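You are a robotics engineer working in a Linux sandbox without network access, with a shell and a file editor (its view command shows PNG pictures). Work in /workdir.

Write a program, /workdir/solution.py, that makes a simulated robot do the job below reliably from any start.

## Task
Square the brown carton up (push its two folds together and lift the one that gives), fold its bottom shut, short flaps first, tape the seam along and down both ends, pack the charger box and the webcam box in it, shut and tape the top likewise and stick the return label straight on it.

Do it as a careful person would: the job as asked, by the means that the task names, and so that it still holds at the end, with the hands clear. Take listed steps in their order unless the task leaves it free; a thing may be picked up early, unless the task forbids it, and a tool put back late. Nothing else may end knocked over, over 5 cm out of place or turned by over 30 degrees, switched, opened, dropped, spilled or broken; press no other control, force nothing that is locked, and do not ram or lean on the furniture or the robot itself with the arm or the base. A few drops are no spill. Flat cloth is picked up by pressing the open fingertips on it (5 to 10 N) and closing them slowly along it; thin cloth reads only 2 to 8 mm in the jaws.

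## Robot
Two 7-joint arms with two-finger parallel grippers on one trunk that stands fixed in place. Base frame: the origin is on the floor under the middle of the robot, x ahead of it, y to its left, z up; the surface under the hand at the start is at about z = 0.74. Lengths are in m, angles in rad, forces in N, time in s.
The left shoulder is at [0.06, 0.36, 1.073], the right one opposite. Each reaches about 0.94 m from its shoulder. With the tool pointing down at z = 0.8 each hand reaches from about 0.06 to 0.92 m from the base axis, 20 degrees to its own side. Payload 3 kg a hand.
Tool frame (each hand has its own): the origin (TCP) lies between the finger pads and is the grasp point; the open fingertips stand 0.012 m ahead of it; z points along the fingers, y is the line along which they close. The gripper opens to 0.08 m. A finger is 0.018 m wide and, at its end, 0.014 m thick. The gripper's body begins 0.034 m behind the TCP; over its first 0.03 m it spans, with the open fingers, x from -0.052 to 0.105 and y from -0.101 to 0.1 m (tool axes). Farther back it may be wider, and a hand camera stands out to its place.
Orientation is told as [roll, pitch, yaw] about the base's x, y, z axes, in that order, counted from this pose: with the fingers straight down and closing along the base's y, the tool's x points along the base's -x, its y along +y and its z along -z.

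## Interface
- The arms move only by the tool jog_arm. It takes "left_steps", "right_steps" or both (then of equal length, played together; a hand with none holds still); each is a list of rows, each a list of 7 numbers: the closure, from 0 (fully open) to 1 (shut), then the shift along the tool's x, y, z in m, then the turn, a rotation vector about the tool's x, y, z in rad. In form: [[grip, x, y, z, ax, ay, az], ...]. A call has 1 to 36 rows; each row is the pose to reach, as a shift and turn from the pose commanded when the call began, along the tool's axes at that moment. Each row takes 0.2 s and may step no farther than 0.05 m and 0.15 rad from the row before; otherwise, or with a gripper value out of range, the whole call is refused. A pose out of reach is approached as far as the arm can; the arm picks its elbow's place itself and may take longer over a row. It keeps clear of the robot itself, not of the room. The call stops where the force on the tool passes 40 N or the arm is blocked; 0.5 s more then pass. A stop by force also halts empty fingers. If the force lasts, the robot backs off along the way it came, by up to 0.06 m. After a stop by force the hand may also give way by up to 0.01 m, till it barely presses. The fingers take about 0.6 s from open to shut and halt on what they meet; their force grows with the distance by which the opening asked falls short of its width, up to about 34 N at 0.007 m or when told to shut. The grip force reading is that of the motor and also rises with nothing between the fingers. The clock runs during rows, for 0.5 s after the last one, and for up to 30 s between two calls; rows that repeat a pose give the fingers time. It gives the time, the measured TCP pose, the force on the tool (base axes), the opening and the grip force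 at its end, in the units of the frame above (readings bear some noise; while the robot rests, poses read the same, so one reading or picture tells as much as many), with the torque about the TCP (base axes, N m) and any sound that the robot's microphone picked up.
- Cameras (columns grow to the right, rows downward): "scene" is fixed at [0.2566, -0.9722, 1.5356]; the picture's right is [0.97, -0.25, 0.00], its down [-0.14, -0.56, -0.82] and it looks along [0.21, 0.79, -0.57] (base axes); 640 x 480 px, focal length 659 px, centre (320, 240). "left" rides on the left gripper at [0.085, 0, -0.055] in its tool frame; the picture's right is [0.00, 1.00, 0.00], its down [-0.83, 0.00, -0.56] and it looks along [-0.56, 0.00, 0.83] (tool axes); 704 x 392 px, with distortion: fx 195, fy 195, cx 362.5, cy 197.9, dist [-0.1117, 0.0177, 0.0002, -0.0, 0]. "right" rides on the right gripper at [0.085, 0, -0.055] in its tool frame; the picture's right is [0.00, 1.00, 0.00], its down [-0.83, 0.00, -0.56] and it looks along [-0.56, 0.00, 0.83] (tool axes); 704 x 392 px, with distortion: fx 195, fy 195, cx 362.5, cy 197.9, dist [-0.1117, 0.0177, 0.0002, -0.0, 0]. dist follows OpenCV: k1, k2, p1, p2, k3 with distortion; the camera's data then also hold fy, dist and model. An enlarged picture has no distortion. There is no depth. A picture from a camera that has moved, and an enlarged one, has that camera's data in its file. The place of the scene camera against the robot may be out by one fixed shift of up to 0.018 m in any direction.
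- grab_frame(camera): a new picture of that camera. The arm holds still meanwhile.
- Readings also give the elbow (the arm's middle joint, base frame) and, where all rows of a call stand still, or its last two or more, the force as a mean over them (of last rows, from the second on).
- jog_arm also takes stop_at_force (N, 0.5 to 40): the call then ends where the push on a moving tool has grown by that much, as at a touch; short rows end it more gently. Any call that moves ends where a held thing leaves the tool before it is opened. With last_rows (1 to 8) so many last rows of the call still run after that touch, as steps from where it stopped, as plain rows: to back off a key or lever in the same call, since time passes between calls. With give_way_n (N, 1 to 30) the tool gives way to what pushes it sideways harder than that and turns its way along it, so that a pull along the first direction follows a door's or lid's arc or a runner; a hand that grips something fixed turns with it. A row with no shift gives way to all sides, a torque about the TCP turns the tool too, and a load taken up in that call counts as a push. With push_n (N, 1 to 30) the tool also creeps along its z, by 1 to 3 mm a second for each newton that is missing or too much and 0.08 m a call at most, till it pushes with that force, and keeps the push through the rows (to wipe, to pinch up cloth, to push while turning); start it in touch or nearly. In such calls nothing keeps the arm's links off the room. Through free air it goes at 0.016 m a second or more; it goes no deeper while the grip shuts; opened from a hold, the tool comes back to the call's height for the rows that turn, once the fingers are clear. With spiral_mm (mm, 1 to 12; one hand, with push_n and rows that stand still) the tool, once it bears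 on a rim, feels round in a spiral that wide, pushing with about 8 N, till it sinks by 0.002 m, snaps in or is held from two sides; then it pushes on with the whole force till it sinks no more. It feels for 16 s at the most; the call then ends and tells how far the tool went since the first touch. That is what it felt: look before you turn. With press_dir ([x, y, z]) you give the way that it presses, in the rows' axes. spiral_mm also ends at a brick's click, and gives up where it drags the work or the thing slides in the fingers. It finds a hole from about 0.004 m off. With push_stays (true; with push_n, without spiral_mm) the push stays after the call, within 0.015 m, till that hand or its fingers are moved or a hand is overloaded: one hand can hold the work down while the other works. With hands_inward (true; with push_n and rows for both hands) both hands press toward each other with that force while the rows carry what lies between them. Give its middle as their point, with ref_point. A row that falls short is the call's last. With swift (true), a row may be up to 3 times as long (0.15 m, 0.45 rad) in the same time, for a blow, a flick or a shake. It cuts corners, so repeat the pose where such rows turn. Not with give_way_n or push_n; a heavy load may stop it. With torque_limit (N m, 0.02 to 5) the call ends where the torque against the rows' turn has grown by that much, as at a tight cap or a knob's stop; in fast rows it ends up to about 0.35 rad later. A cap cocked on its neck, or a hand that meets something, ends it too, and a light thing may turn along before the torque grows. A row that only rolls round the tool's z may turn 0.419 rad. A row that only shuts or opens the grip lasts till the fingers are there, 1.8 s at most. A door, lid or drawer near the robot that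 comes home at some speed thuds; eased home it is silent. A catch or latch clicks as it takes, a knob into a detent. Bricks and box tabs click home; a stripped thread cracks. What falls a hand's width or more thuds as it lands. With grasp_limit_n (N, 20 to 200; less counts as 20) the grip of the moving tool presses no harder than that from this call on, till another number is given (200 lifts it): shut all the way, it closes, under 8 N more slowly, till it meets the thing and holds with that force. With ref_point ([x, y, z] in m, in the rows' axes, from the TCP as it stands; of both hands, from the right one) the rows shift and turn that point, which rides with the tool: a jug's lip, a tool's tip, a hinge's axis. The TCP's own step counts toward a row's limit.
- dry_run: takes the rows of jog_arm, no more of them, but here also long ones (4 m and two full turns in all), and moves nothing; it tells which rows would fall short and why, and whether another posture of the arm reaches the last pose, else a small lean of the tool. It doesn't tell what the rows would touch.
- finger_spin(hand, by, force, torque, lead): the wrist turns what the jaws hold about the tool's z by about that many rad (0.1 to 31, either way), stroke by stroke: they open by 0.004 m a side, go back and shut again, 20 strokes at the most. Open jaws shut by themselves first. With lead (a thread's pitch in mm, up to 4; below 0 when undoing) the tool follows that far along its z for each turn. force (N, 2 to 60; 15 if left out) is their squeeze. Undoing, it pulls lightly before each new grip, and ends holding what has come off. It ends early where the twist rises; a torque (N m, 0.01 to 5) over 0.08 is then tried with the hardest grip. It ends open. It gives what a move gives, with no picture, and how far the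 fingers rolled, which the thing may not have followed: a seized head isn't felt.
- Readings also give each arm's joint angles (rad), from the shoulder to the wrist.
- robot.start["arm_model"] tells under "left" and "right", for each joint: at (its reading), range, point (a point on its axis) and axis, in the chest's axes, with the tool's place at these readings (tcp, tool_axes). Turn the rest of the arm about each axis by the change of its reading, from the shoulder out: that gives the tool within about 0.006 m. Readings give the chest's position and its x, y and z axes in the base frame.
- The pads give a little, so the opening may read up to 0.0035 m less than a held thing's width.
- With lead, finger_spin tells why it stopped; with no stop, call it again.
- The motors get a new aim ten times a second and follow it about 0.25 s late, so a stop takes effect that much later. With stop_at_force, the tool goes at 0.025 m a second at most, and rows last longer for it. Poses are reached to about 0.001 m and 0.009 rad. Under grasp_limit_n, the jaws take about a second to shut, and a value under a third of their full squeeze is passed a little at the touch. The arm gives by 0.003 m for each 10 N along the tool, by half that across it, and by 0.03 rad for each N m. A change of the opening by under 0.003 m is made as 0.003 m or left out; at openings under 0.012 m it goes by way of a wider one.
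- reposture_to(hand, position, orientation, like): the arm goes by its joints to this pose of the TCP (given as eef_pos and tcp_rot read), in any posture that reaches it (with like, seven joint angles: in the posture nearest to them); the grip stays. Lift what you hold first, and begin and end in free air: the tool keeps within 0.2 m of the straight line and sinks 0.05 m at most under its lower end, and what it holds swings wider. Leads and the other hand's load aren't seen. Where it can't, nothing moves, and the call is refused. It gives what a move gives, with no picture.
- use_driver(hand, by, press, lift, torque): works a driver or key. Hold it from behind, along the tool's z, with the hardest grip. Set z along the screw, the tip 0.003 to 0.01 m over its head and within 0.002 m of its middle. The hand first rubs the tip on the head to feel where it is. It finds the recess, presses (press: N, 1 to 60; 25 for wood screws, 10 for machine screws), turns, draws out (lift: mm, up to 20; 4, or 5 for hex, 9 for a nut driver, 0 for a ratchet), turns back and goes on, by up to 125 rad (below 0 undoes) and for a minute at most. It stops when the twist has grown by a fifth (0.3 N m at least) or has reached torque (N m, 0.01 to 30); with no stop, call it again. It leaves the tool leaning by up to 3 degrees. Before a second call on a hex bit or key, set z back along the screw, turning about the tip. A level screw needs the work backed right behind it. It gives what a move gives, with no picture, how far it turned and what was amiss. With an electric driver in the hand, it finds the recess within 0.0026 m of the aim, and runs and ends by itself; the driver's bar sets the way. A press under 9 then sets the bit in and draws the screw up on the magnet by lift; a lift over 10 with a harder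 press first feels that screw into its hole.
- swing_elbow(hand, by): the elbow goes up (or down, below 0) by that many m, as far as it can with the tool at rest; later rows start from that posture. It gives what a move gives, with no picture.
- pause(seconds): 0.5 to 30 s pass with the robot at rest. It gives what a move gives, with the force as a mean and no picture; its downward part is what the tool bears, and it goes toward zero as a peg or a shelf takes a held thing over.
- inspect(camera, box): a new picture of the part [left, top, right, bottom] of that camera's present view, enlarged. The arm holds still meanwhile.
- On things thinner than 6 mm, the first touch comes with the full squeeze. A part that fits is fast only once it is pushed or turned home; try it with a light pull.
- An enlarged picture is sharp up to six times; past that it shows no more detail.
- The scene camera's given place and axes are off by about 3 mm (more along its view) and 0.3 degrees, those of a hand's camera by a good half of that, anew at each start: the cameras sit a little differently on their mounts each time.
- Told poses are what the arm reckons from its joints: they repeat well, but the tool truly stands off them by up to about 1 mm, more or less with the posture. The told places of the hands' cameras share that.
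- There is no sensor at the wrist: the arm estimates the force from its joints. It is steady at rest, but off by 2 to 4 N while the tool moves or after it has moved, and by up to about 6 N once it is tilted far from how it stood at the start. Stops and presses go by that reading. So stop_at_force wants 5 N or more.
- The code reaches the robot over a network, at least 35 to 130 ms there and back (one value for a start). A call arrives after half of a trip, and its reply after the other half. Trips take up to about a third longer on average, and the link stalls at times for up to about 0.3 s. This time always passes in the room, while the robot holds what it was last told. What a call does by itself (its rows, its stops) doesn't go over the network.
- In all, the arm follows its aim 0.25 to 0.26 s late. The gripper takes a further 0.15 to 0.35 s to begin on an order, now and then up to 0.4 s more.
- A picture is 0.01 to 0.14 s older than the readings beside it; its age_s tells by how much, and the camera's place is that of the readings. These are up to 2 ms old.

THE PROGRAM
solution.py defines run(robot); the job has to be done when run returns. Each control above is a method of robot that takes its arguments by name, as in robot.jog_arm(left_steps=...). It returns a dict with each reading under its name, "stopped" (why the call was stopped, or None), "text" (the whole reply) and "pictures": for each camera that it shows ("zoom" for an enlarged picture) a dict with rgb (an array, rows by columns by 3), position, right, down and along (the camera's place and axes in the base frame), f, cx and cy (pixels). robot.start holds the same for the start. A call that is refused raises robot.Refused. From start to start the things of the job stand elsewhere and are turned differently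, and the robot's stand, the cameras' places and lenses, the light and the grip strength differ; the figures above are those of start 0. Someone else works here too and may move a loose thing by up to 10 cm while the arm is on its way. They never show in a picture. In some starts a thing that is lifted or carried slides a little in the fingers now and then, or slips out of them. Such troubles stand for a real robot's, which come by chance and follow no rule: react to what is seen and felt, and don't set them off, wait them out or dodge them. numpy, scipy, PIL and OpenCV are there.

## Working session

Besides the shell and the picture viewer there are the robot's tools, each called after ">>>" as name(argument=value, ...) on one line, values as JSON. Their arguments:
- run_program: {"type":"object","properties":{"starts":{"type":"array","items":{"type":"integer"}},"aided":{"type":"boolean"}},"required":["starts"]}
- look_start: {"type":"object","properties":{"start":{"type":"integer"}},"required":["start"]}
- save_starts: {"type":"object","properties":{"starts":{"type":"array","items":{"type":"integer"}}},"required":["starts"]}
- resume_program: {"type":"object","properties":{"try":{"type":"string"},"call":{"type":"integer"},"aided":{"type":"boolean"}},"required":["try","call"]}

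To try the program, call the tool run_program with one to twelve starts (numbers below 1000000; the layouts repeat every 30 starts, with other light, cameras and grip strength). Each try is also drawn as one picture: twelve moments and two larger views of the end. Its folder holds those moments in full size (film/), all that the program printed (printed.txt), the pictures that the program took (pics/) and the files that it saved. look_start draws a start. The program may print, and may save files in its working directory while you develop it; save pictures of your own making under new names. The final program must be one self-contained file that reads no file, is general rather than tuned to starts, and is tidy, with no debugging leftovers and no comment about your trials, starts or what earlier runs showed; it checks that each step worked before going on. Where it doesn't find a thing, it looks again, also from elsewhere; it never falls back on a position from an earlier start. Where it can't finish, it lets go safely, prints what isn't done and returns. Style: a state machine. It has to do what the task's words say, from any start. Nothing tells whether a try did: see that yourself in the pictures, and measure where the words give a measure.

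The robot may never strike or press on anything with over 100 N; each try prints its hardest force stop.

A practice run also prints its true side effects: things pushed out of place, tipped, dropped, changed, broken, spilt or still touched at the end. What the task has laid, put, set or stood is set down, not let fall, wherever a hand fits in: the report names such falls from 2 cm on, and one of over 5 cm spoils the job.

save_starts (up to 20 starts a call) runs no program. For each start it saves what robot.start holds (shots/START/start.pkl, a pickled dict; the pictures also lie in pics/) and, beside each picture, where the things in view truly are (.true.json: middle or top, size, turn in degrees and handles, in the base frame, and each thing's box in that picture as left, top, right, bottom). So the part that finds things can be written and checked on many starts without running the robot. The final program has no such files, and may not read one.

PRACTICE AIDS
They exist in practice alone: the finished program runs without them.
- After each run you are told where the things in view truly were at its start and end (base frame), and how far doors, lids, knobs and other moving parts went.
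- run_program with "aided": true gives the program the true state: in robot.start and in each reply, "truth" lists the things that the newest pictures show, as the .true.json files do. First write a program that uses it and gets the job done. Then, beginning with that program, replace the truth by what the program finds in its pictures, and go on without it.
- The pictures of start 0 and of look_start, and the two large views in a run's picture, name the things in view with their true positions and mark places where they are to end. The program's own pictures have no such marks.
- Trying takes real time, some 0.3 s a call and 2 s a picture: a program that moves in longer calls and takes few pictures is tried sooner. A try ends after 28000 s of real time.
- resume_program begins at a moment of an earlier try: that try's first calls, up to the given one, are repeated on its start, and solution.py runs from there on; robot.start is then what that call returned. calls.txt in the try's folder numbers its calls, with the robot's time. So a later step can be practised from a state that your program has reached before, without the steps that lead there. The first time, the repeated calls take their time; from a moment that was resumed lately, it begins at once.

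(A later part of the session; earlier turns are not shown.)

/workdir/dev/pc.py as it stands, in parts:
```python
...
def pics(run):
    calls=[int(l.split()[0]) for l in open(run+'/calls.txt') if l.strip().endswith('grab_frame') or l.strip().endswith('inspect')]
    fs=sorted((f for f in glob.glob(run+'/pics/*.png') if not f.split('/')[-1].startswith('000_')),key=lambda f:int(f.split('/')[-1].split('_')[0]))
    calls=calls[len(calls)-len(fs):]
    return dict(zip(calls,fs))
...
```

View /workdir/runs/101_start930008/film.png

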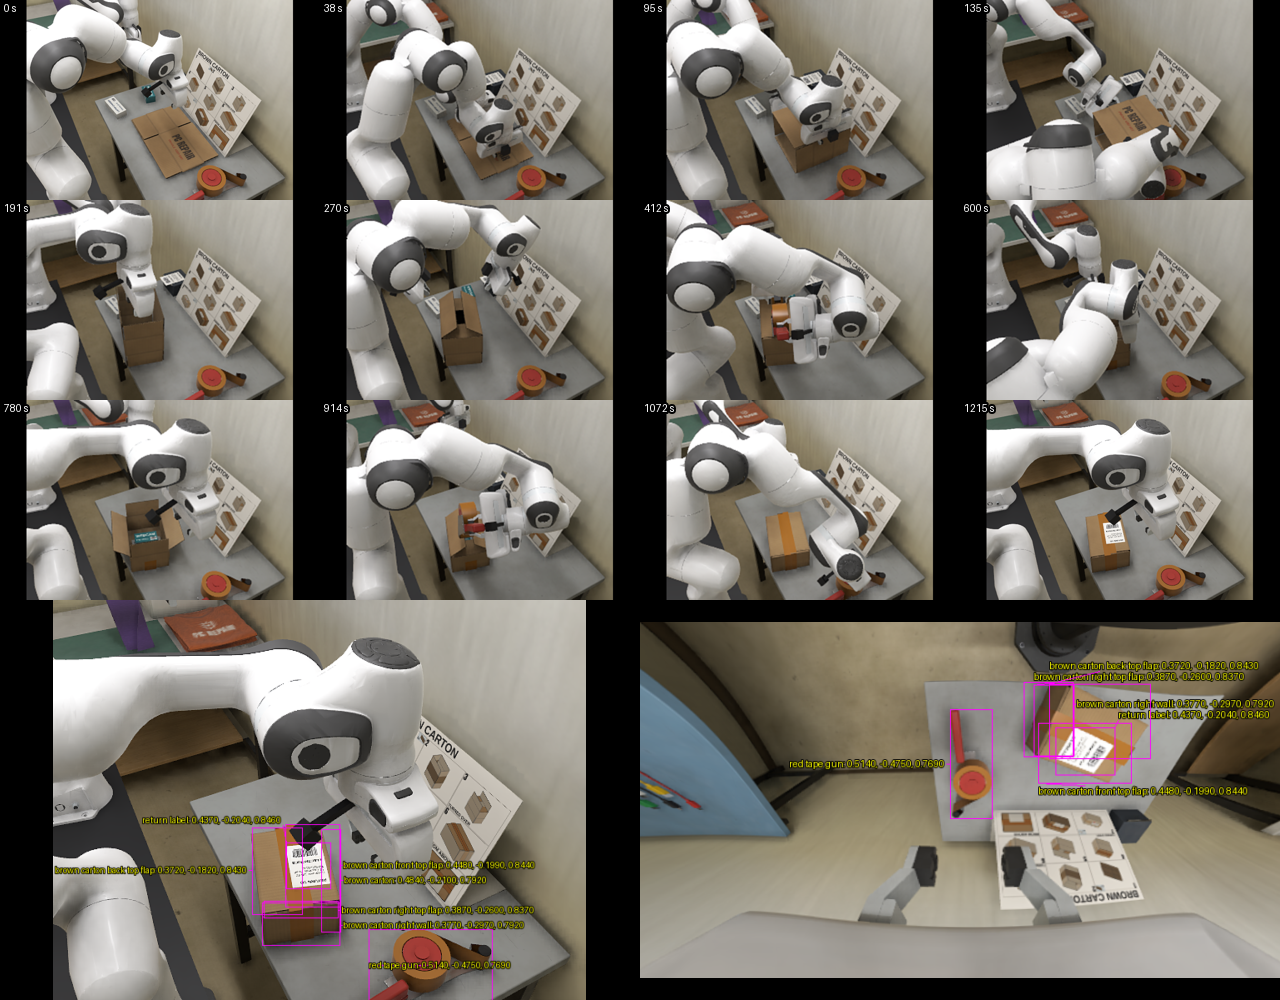

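```bash
cd /workdir; python - <<'E'
import cv2,glob,numpy as np
ims=[]
for d in sorted(glob.glob('runs/101_*')):
    f=sorted(glob.glob(d+'/film/11_*'))[0]
    im=cv2.imread(f); print(im.shape)
    ims.append((d[-6:],im))
H,W=ims[0][1].shape[:2]
out=[]
for n,im in ims:
    c=im[int(H*0.35):H,int(W*0.2):int(W*0.85)]
    c=c.copy(); cv2.putText(c,n,(4,16),0,0.55,(0,255,255),2); out.append(c)
M=np.vstack([np.hstack(out[i:i+4]) for i in range(0,12,4)])
cv2.imwrite('/tmp/ends.png',M); print(M.shape)
E
ls runs/101_start930010/pics | grep png | tr '\n' ' '; grep -n "def \|^class " solution.py | sed -n 1,400p | awk -F'[(:]' '{printf "%s:%s ", $1,$2}'
```

```text
(400, 640, 3)
(400, 640, 3)
(400, 640, 3)
(400, 640, 3)
(400, 640, 3)
(400, 640, 3)
(400, 640, 3)
(400, 640, 3)
(400, 640, 3)
(400, 640, 3)
(400, 640, 3)
(400, 640, 3)
(780, 1664, 3)
000_left.png 000_right.png 000_scene.png 007_left.png 008_right.png 018_left.png 019_right.png 032_left.png 033_right.png 066_left.png 067_right.png 078_left.png 079_right.png 103_left.png 104_right.png 114_left.png 115_right.png 131_left.png 132_right.png 152_left.png 153_right.png 161_left.png 162_right.png 178_right.png 183_right.png 185_right.png 187_right.png 197_left.png 199_left.png 211_left.png 293_right.png 305_left.png 306_right.png 322_left.png 323_right.png 346_left.png 347_right.png 364_left.png 365_right.png 383_left.png 384_right.png 390_left.png 391_right.png 406_left.png 415_right.png 425_left.png 426_right.png 437_left.png 447_right.png 457_left.png 458_right.png 466_left.png 467_right.png 482_left.png 483_right.png 489_left.png 490_right.png 504_right.png 508_right.png 510_right.png 512_right.png 521_left.png 523_left.png 536_left.png 605_right.png 614_left.png 615_right.png 624_left.png 630_left.png 647_left.png 648_right.png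 681_left.png 682_right.png 35:def vec 39:def unit 43:def sind 47:def cosd 51:def rot 55:def axes 62:def wrap 66:class Pose 67:    def __matmul__ 72:    def inverse 75:    def shifted 78:    def gap_to 82:    def toward 87:    def yaw 91:def spot 96:def with_tips_at 100:def placed 105:def subdivide 115:class Block 119:    def on 123:    def clearance 139:def hand_balls 145:def twists 150:class Arm 153:    def __init__ 165:    def forward 177:    def pose 180:    def solve 194:    def postures 207:    def follow 218:    def slack 222:    def off_axis 227:    def agility 233:    def balls 253:def ball_gap 268:class Planner 275:    def __init__ 283:    def balls 287:    def margins 289:        def part 298:    def choices 313:    def hand_merit 321:    def rate 350:    def entry 361:    def leg 386:    def route 408:def both 413:def raised 417:def leaning 422:def on_flat 427:def on_folds 443:def opening 449:def letting_down 454:def squaring 459:def flattening 466:def clamp 468:    def pose 474:class Turnover 481:    def taking 484:    def leaving 487:    def way 497:    def outline 514:def shifting 520:def on_short_flaps 525:def carrying 533:def astride_ends 535:    def pose 542:def short_fold 549:def beside_sides 554:    def pose 561:def long_fold 570:def spreading 577:def on_seam 588:def gun_balls 595:def rolling 601:def showing_gun 608:def holding 614:def taping 625:def over_ends 630:def taking_gun 638:def pitched 643:def peeling 650:def laying 657:def dabbing 663:def labelling 675:def smoothing 680:class Parcel 684:    def packing 692:    def drawing 704:class Trouble 708:class Rig 711:    def __init__ 718:    def call 724:    def pose 728:    def force 731:    def width 735:    def postures 738:    def move 761:    def row 765:    def go 771:    def grip 774:    def wait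 777:    def repose 790:    def picture 795:class View 798:    def __init__ 816:    def bending 820:    def project 826:    def hidden_by 834:    def silhouette 840:    def housing_colour 844:    def table_colour 864:    def classify 894:    def evidence 898:    def sample 904:def smooth 909:def quad 915:def plate 919:def disc 923:def prism 930:class Shape 938:    def usual_parts 945:def climb 952:def fit 956:    def cost 964:def evidence 969:def match 986:def likely_places 1010:def locate 1014:    def sight 1028:def slid 1034:def locate_held_gun 1038:    def cost 1049:def locate_held_label 1056:    def cost 1068:def rigid 1072:def lying_carton 1081:def standing_carton 1093:def lying 1098:def standing 1109:def parcel 1138:def straight 1142:class World 1145:    def __init__ 1154:    def area 1157:    def outline 1161:    def classify 1173:    def sight 1192:    def spy 1206:    def has_moved 1211:    def share 1217:    def taped 1227:    def label_on_lid 1236:    def expect_carton 1240:    def blocks 1264:    def room 1271:    def slides 1288:class TapeStroke 1295:    def __init__ 1302:    def run 1311:    def roll 1319:    def press 1332:    def hold 1337:    def up_the_first_end 1349:    def along_the_seam 1364:    def down_the_second_end 1373:    def cut 1382:    def lift_off 1392:def give 1409:class Job 1415:    def __init__ 1429:    def run 1444:    def to_do 1448:    def side 1452:    def crease 1456:    def top 1460:    def parcel 1466:    def holds 1470:    def get_clear 1486:    def leave 1501:    def look 1511:    def look_from 1516:    def find 1525:    def look_round 1536:    def shape_hands 1542:    def scene 1549:    def best 1560:    def travel 1577:    def swing 1586:    def approach 1598:    def can_follow 1604:    def hover 1624:    def squeeze 1626:        def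 pressure 1639:    def places_by 1659:    def merit 1665:    def open_places 1672:    def turning 1679:    def landing 1687:    def squaring_place 1691:        def demands 1697:    def gun_demands 1705:    def can_tape 1709:    def working_place 1716:        def demands 1728:    def taking_place 1734:        def demands 1741:    def choose_work_place 1748:    def survey 1755:    def make_room 1775:    def move_gun_aside 1782:    def square 1801:    def check_square 1812:    def flatten 1826:    def turn 1843:    def stand_up 1853:    def check_standing 1860:    def turn_over 1868:            def demands 1878:    def check_upright 1888:    def carry 1907:    def flap_angles 1914:    def spread 1926:    def fold_short 1938:    def fold_long 1956:    def grasp_gun 1969:    def lift_gun 1971:        def seating 1983:    def release_gun 1990:    def beside_home 1995:    def take_gun 2003:    def bring_back 2013:    def check_grip 2035:    def tape 2051:    def put_gun_back 2069:    def check_tape 2079:    def packing_options 2083:    def roomy_packing_options 2089:    def drawing_options 2093:    def free_box 2109:    def take_box 2124:    def stow_box 2139:    def check_box 2152:    def put_box_back 2162:    def take_label 2178:    def stick_label 2202:    def check_label 2216:def along 2220:def short_options 2224:def long_options 2228:def showing_options 2232:def spreading_options 2236:def peeling_options 2240:def labelling_options 2244:def run 
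```

View /tmp/ends.png

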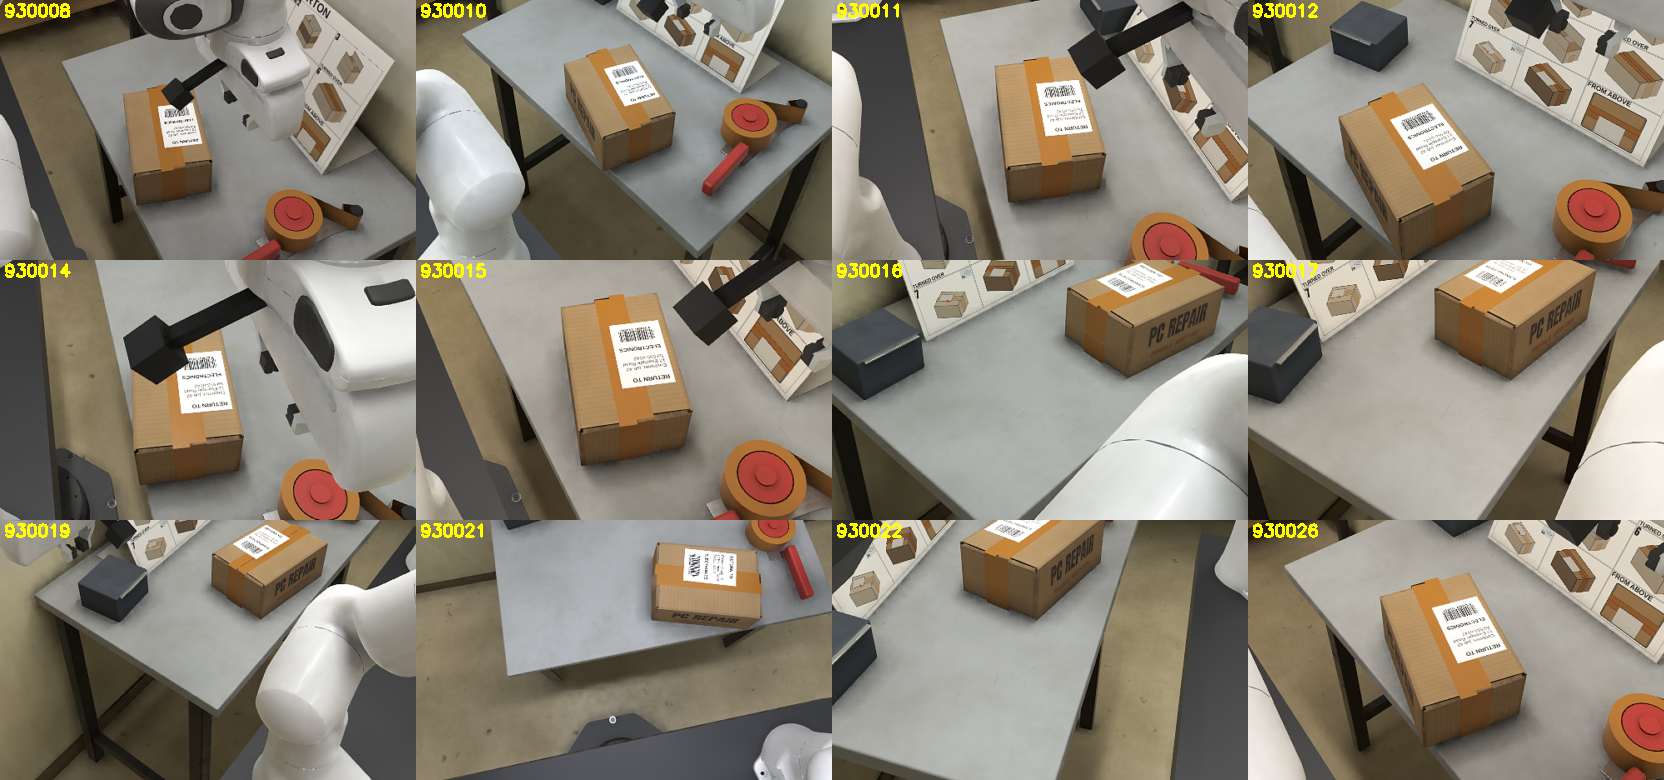

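```bash
cd /workdir; sed -n 1409,1445p solution.py; sed -n 2065,2246p solution.py; head -5 runs/101_start930010/calls.txt; grep -n "grab_frame" runs/101_start930010/calls.txt | tail -40 | cut -c1-100
```

```text
class Job:
    """The state machine. Each state returns the next one, or raises Trouble.

    After trouble the hands are got clear, and the job goes on in the state that was named as the fallback.
    """

    def __init__(self, robot):
        self.rig = Rig(robot)
        self.planner = Planner(robot.start)
        self.world = World()
        self.done = set()
        self.fallback = None
        self.load = None
        self.upright = False
        self.gun_home = None
        self.gun_grip = GUN_GRIP
        self.label_side = None
        self.packing = None
        self.work_place = None

    def run(self, state):
        setbacks = Counter()
        while state:
            self.fallback, name = state, (state.__name__, len(self.to_do))
            try:
                state = state()
            except Trouble as trouble:
                print(f'{state.__name__}: {trouble}')
                setbacks[name] += 1
                self.get_clear()
                state = self.fallback if setbacks[name] < TRIES else None
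        self.leave()
        print('Not done: ' + ', '.join(self.to_do) if self.to_do else 'Done.')

    @property
    def to_do(self):
        return [step for step in STEPS if step not in self.done]
        if self.upright:
            self.done.add('put the tape gun back')
        return self.check_tape

    def check_tape(self):
        self.hover('carton', lambda at: {turn: [placed(at, over_ends(self.top, turn))] for turn in (0, 20, -20)}, 0)
        if not self.world.taped(self.top):
            self.done -= {f'tape the {self.side}', 'put the tape gun back'}
            self.fallback = self.take_gun
            raise Trouble('the tape does not cover the seam and both ends')
        return self.take_label if self.upright else self.turn_over

    # ------------------------------------------------------------ states: packing

    def packing_options(self, place):
        box, carton = PARCELS[self.parcel], self.world.places['carton']
        return {(turn, facing): box.packing(place, turn, carton, facing) for facing in (-1, 1) for turn in (0, 180)}

    def roomy_packing_options(self, place):
        """Those in which the hand keeps off the carton as it takes the box."""
        carton, balls = self.world.blocks()['carton', 0], hand_balls(0.08)
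        return {key: steps for key, steps in self.packing_options(place).items()
                if carton.clearance(steps[1]['left'] @ balls[:, :3], balls[:, 3]) > 0.012}

    def drawing_options(self, start, end):
        ways = itertools.product((0, 0.03, -0.03), (0, -25, 25), range(0, 360, 45))
        return {way: PARCELS[self.parcel].drawing(start, end, *way) for way in ways}

    def free_box(self):
        """Draws the next box away from its neighbours if the hand would not fit round it."""
        rig, name = self.rig, self.parcel
        merit, end = self.taking_place()
        if merit <= 0:
            self.fallback = self.check_box
            raise Trouble(f'there is no room round the {name}')
        if self.world.places[name].gap_to(end) > (1e-6, 1e-6):
            start, way = self.hover(name, lambda at: self.drawing_options(at, end), 0.7)
            _, near, *drawn, away = self.drawing_options(start, end)[way]
            rig.go(near)
            rig.go(drawn, stride=0.002, turn=0.03)
            rig.go(away, stride=0.02)
            self.world.places[name] = end
        return self.take_box

    def take_box(self):
        rig, name = self.rig, self.parcel
        self.fallback = self.check_box
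        place, self.packing = self.hover(name, self.roomy_packing_options, 0.08, ['table', 'carton'])
        _, take, lifted, _, _ = self.packing_options(place)[self.packing]
        rig.go(raised(take, 0.04))
        rig.go(take, stride=0.008, stop_at_force=12)
        rig.grip(1, 'left')
        self.load = name
        if not self.holds(name):
            raise Trouble(f'the {name} was not gripped')
        rig.go(raised(take, 0.03), stride=0.01)
        rig.go(lifted)
        return self.stow_box

    def stow_box(self):
        rig, name = self.rig, self.parcel
        self.fallback = self.check_box
        *_, over, leave = self.packing_options(self.world.places[name])[self.packing]
        rig.go(over)
        self.look(['right'])
        if self.world.has_moved('carton'):
            raise Trouble('the carton has been moved')
        rig.go(raised(leave, 0.03), stride=0.015)
        rig.move(leave, stride=0.004, stop_at_force=12)
        rig.grip(0.1, 'left')
        self.load = None
        rig.go(over, stride=0.02)
        return self.check_box

    def check_box(self):
        """Sees whether the box has ended up in the carton. If it is in the hand still, it is put back first."""
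        world, name = self.world, self.parcel
        if self.holds(name):
            self.put_box_back()
        self.look_round((world.places['carton'], world.shapes['carton']))
        if world.share(PARCELS[name].shaded, world.places['carton'] @ plate(-0.06, 0.06, -0.095, 0.095, 0.1)) < 0.05:
            self.fallback = self.free_box
            raise Trouble(f'the {name} is not in the carton')
        del world.places[name]
        self.done.add(f'pack the {name}')
        return self.free_box if self.parcel else self.fold_short

    def put_box_back(self):
        _, take, lifted, _, _ = self.packing_options(self.world.places[self.parcel])[self.packing]
        self.rig.go(lifted)
        self.rig.move(take, stride=0.005, stop_at_force=7)
        self.rig.grip(0.08, 'left')
        self.load = None
        self.rig.go(lifted)

    # ------------------------------------------------------------ states: label

    def take_label(self):
        rig = self.rig
        place, self.label_side = self.hover('label', peeling_options, 0.62, ['table'])
        steps = along(place, peeling(self.label_side))
        rig.go(steps[1], stride=0.02)
        rig.go(steps[2], stride=0.01)
        rig.go([raised(steps[2], 0.004)] * 4, closure=1)
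        self.load = 'label'
        rig.move(steps[3:], stride=0.006)
        self.look(['left'])
        if self.world.share('white', place @ LABEL_FACE) > 0.3:
            self.load = None
            raise Trouble('the label is still on the feeder')
        self.world.shapes['label'] = FEEDER
        return self.stick_label

    def stick_label(self):
        rig, side = self.rig, self.label_side
        place, across = self.hover('carton', lambda at: labelling_options(at, side), 1)
        twist, clearness = locate_held_label(self.world.views['right'], rig.pose('left'))
        if clearness > 0.55 and abs(twist) > 5:
            place, across = self.hover('carton', lambda at: labelling_options(at, side, twist), 1)
        else:
            twist = 0.0
        *lay, press, slide_off, away = labelling_options(place, side, twist)[across]
        rig.go(lay[1], stride=0.015)
        rig.go(lay[2:], stride=0.005)
        rig.move(press, stride=0.002, stop_at_force=15)
        rig.grip(0.85, 'left')
        self.load = None
        rig.go(slide_off, stride=0.004)
        rig.go(away, stride=0.015)
        self.fallback = self.check_label
        for closure in (1, 0.5):
            rig.go([placed(place, {'right': dabbing(across, -0.048, 0.02, 5)})] * 4, closure=closure)
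            for where in np.linspace(-0.048, 0.048, 6):
                rig.move(along(place, smoothing(across, where)), stride=0.004, turn=0.05)
        rig.go(raised({'right': rig.aim['right']}, 0.1))
        return self.check_label

    def check_label(self):
        self.look_from(*LOOKOUTS)
        self.find('carton')
        turn = self.world.label_on_lid()
        if turn is None:
            self.fallback = self.stick_label
            raise Trouble('the label is not on the lid')
        if abs(turn) > 8:
            self.fallback = None
            raise Trouble(f'the label is stuck on {turn:.0f} degrees askew')
        self.done.add('stick the label')
        return None


def along(place, steps):
    return [placed(place, step) for step in steps]


def short_options(place, crease):
    return {lean: along(place, short_fold(crease, lean)) for lean in (0, 15)}


def long_options(place, crease, spread):
    return {near: along(place, long_fold(crease, spread, near)) for near in HANDS}


def showing_options(place, top):
    return {way: along(place, showing_gun(top, *way)) for way in ((-0.12, 60), (-0.08, 45), (-0.12, 30), (-0.02, 30))}


def spreading_options(place):
    return {near: along(place, spreading(near)) for near in HANDS}


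def peeling_options(place):
    return {side: along(place, peeling(side)) for side in (1, -1)}


def labelling_options(place, side, twist=0.0):
    return {across: along(place, labelling(across, side, twist)) for across in (0.031, -0.031)}


def run(robot):
    job = Job(robot)
    job.run(job.survey)
1 1.2 s reposture_to
2 2.4 s reposture_to
3 3.6 s reposture_to
4 5.0 s reposture_to
5 5.7 s jog_arm
285:285 537.6 s grab_frame
286:286 537.8 s grab_frame
307:307 580.5 s grab_frame
308:308 580.7 s grab_frame
325:325 600.6 s grab_frame
326:326 600.8 s grab_frame
343:343 630.2 s grab_frame
344:344 630.4 s grab_frame
349:349 646.8 s grab_frame
350:350 647.0 s grab_frame
365:365 668.0 s grab_frame
373:373 680.7 s grab_frame
383:383 697.8 s grab_frame
384:384 698.2 s grab_frame
395:395 713.8 s grab_frame
404:404 729.6 s grab_frame
414:414 746.0 s grab_frame
415:415 746.2 s grab_frame
422:422 757.0 s grab_frame
423:423 757.2 s grab_frame
437:437 797.6 s grab_frame
438:438 797.8 s grab_frame
444:444 821.1 s grab_frame
445:445 821.3 s grab_frame
458:458 841.1 s grab_frame
462:462 847.1 s grab_frame
464:464 848.7 s grab_frame
466:466 851.0 s grab_frame
475:475 865.5 s grab_frame
477:477 867.5 s grab_frame
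489:489 885.8 s grab_frame
556:556 999.6 s grab_frame
565:565 1011.9 s grab_frame
566:566 1012.1 s grab_frame
575:575 1025.0 s grab_frame
580:580 1037.0 s grab_frame
596:596 1064.9 s grab_frame
597:597 1065.0 s grab_frame
629:629 1148.7 s grab_frame
630:630 1148.8 s grab_frame
```

```bash
cd /workdir; cat > dev/endcheck.py <<'E'
import sys,glob,cv2,numpy as np,os,re
# usage: endcheck.py batch  -> /tmp/tape_bottom.png /tmp/tape_top.png /tmp/packed.png
b=sys.argv[1]
rows={'bottom':[],'top':[],'packed':[]}
for d in sorted(glob.glob(f'runs/{b}_*')):
    P=sorted((int(os.path.basename(f).split('_')[0]),os.path.basename(f)[:-4].split('_')[1],f) for f in glob.glob(d+'/pics/*.png'))
    # long gap without pictures = tape stroke
    idx=[i for i in range(1,len(P)-2) if P[i][0]-P[i-1][0]>50 and P[i][1]=='right' and P[i+1][1]=='left' and P[i+2][1]=='right' and P[i+1][0]-P[i][0]>2]
    print(d,[P[i][0] for i in idx])
    def tile(fs):
        ims=[cv2.imread(f)[:330,132:592] for f in fs]
        t=np.hstack(ims).copy(); cv2.putText(t,d[-6:],(4,16),0,0.55,(0,255,255),2); return t
    rows['bottom'].append(tile([P[idx[0]+1][2],P[idx[0]+2][2]]))
    rows['top'].append(tile([P[idx[-1]+1][2],P[idx[-1]+2][2]]))
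    # last pair before the second gun pick-up
    j=idx[-1]
    pairs=[i for i in range(j-1) if P[i][1]=='left' and P[i+1][1]=='right' and P[i+1][0]-P[i][0]==1]
    k=pairs[-3]
    rows['packed'].append(tile([P[k][2],P[k+1][2]]))
for n,r in rows.items():
    while len(r)%2: r.append(r[0]*0)
    M=np.vstack([np.hstack(r[i:i+2]) for i in range(0,len(r),2)])
    cv2.imwrite(f'/tmp/{n}.png',cv2.resize(M,None,fx=0.85,fy=0.85,interpolation=cv2.INTER_AREA))
E
python dev/endcheck.py 101
```

```text
runs/101_start930008 [318, 673]
runs/101_start930010 [293, 605]
runs/101_start930011 [305, 645]
runs/101_start930012 [320, 650]
runs/101_start930014 [286, 602]
runs/101_start930015 [305, 633]
runs/101_start930016 [287, 609]
runs/101_start930017 [306, 651]
runs/101_start930019 [305, 684]
runs/101_start930021 [312, 629]
runs/101_start930022 [306, 629]
runs/101_start930026 [284, 598]
```

View /tmp/bottom.png

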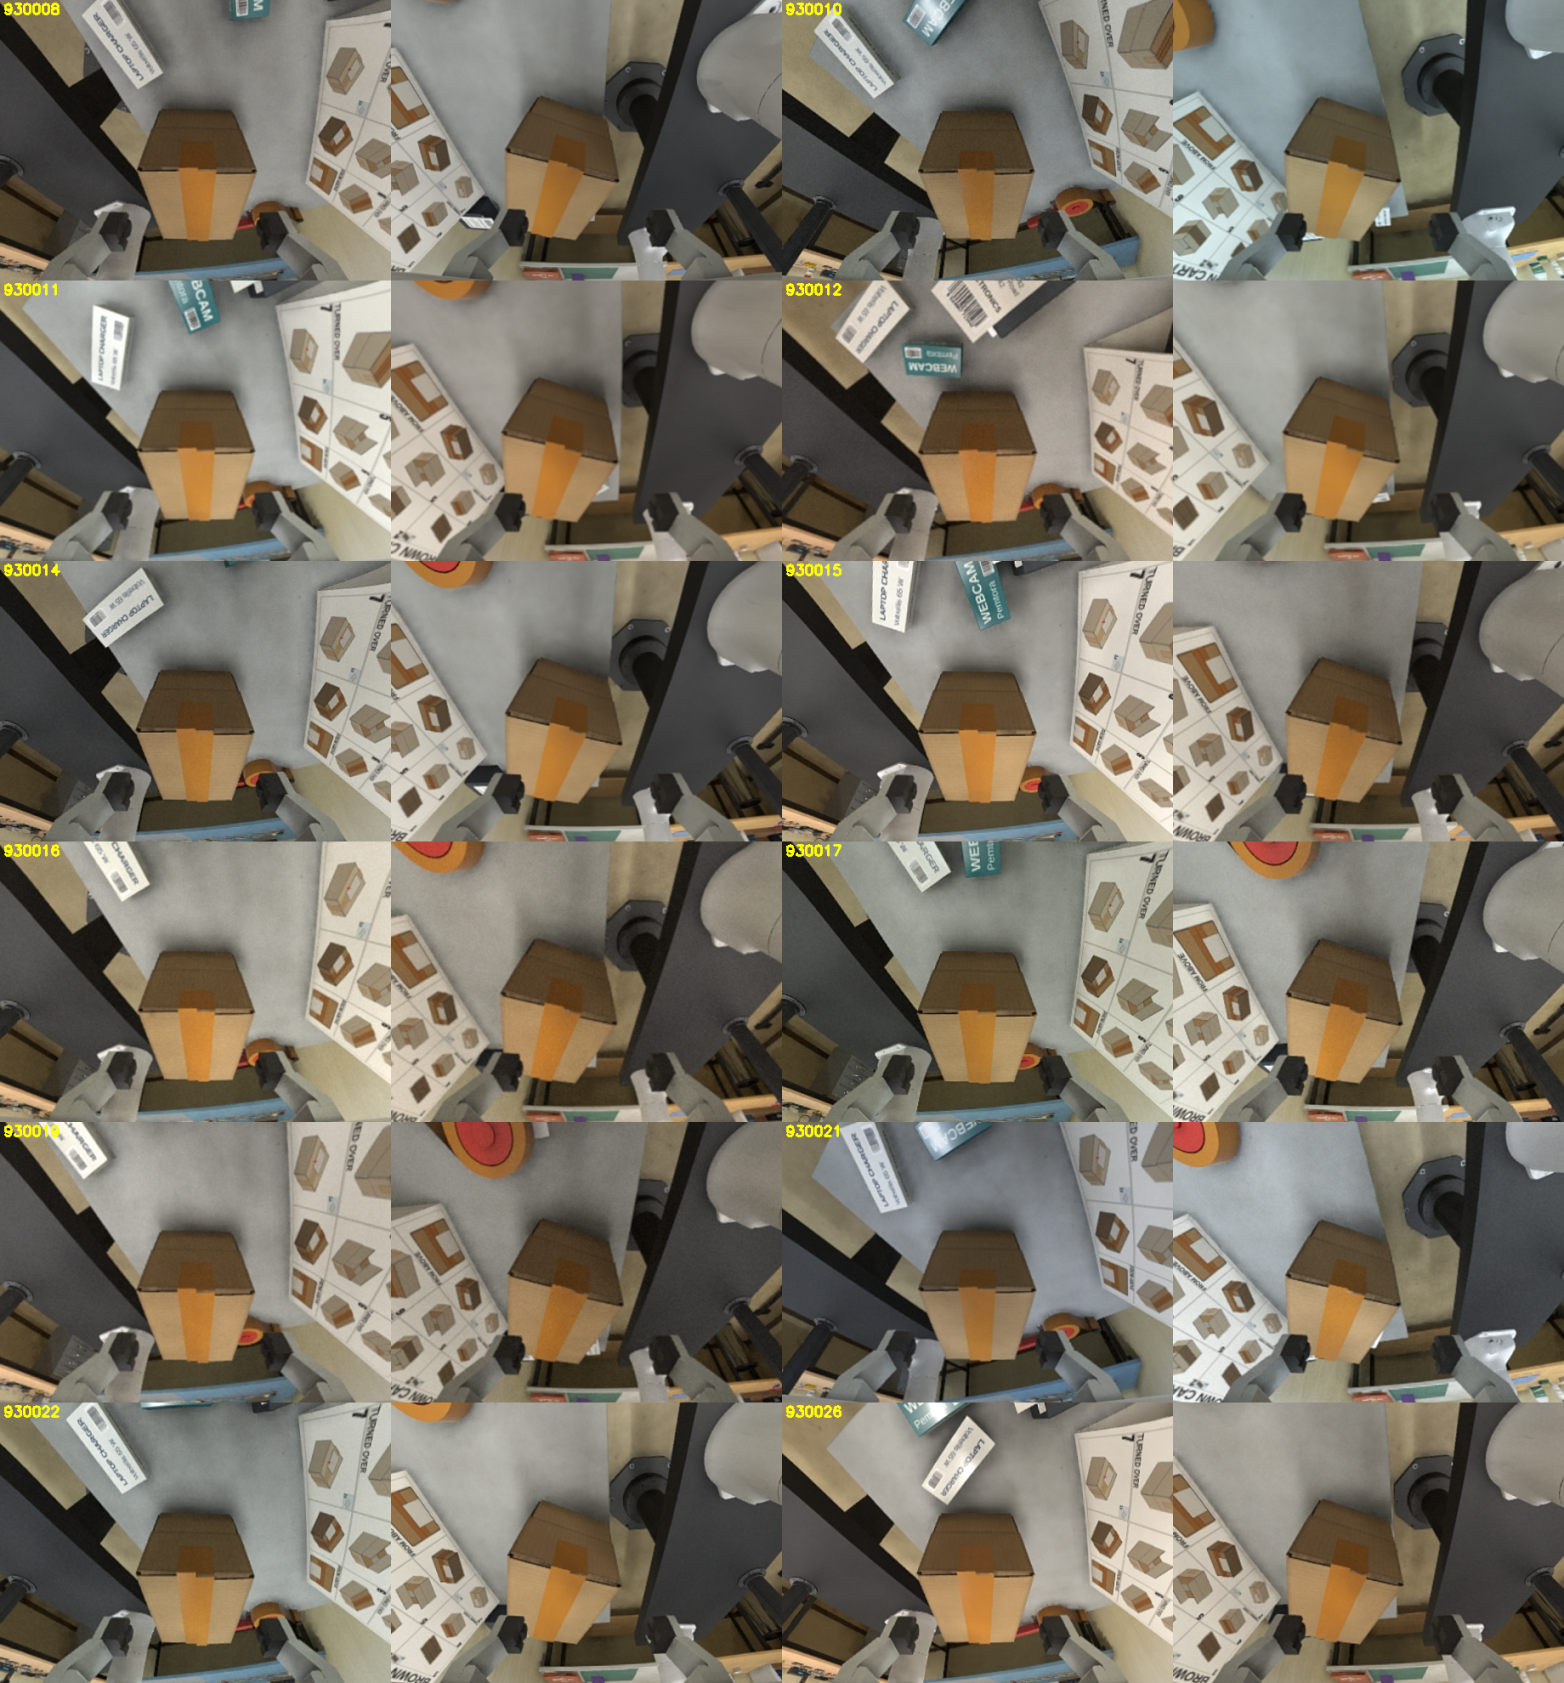

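View /tmp/top.png

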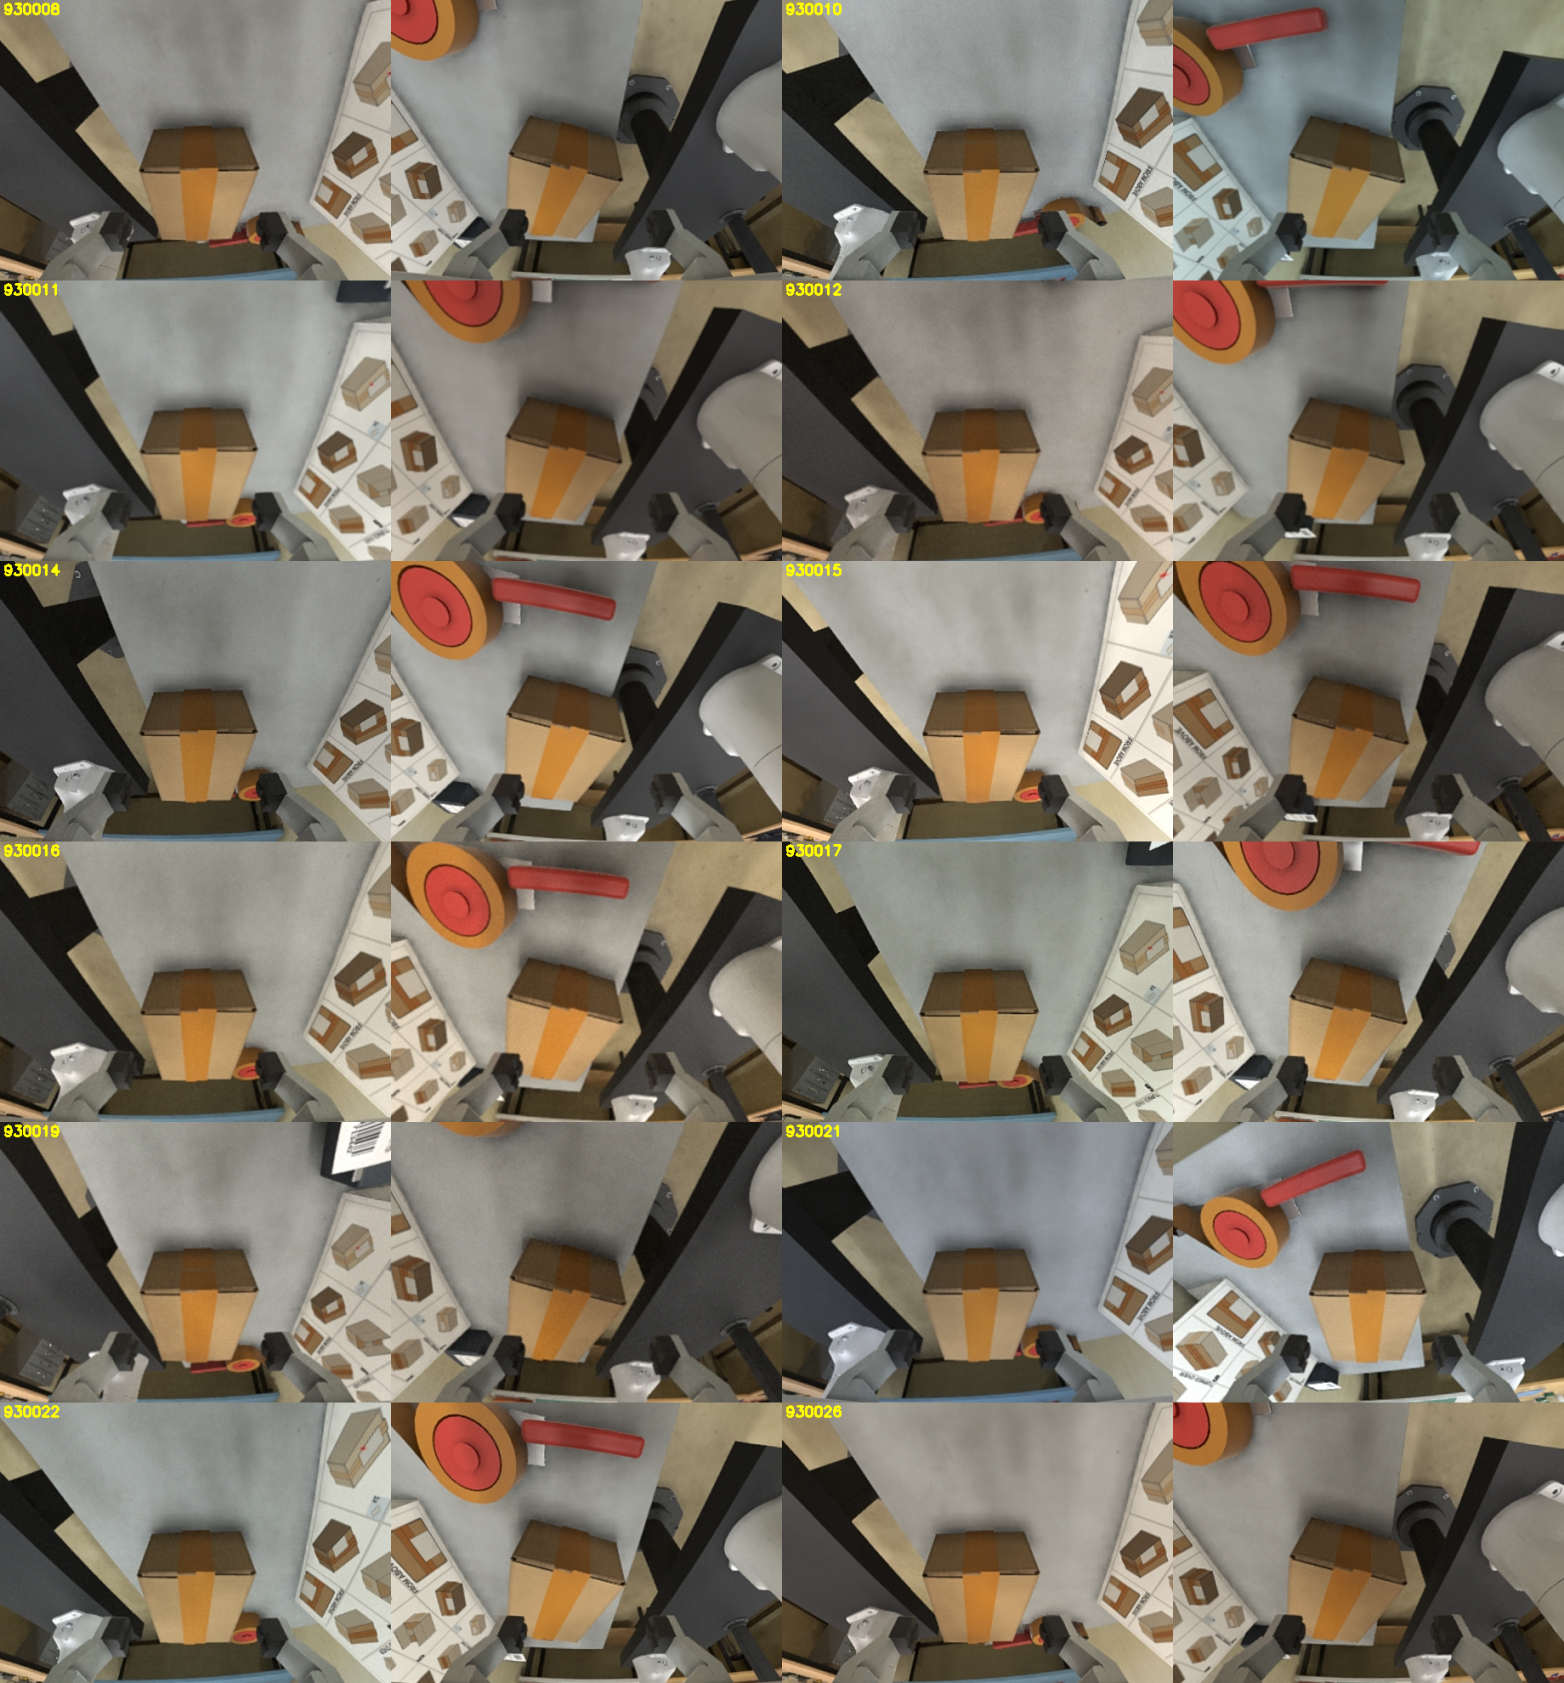

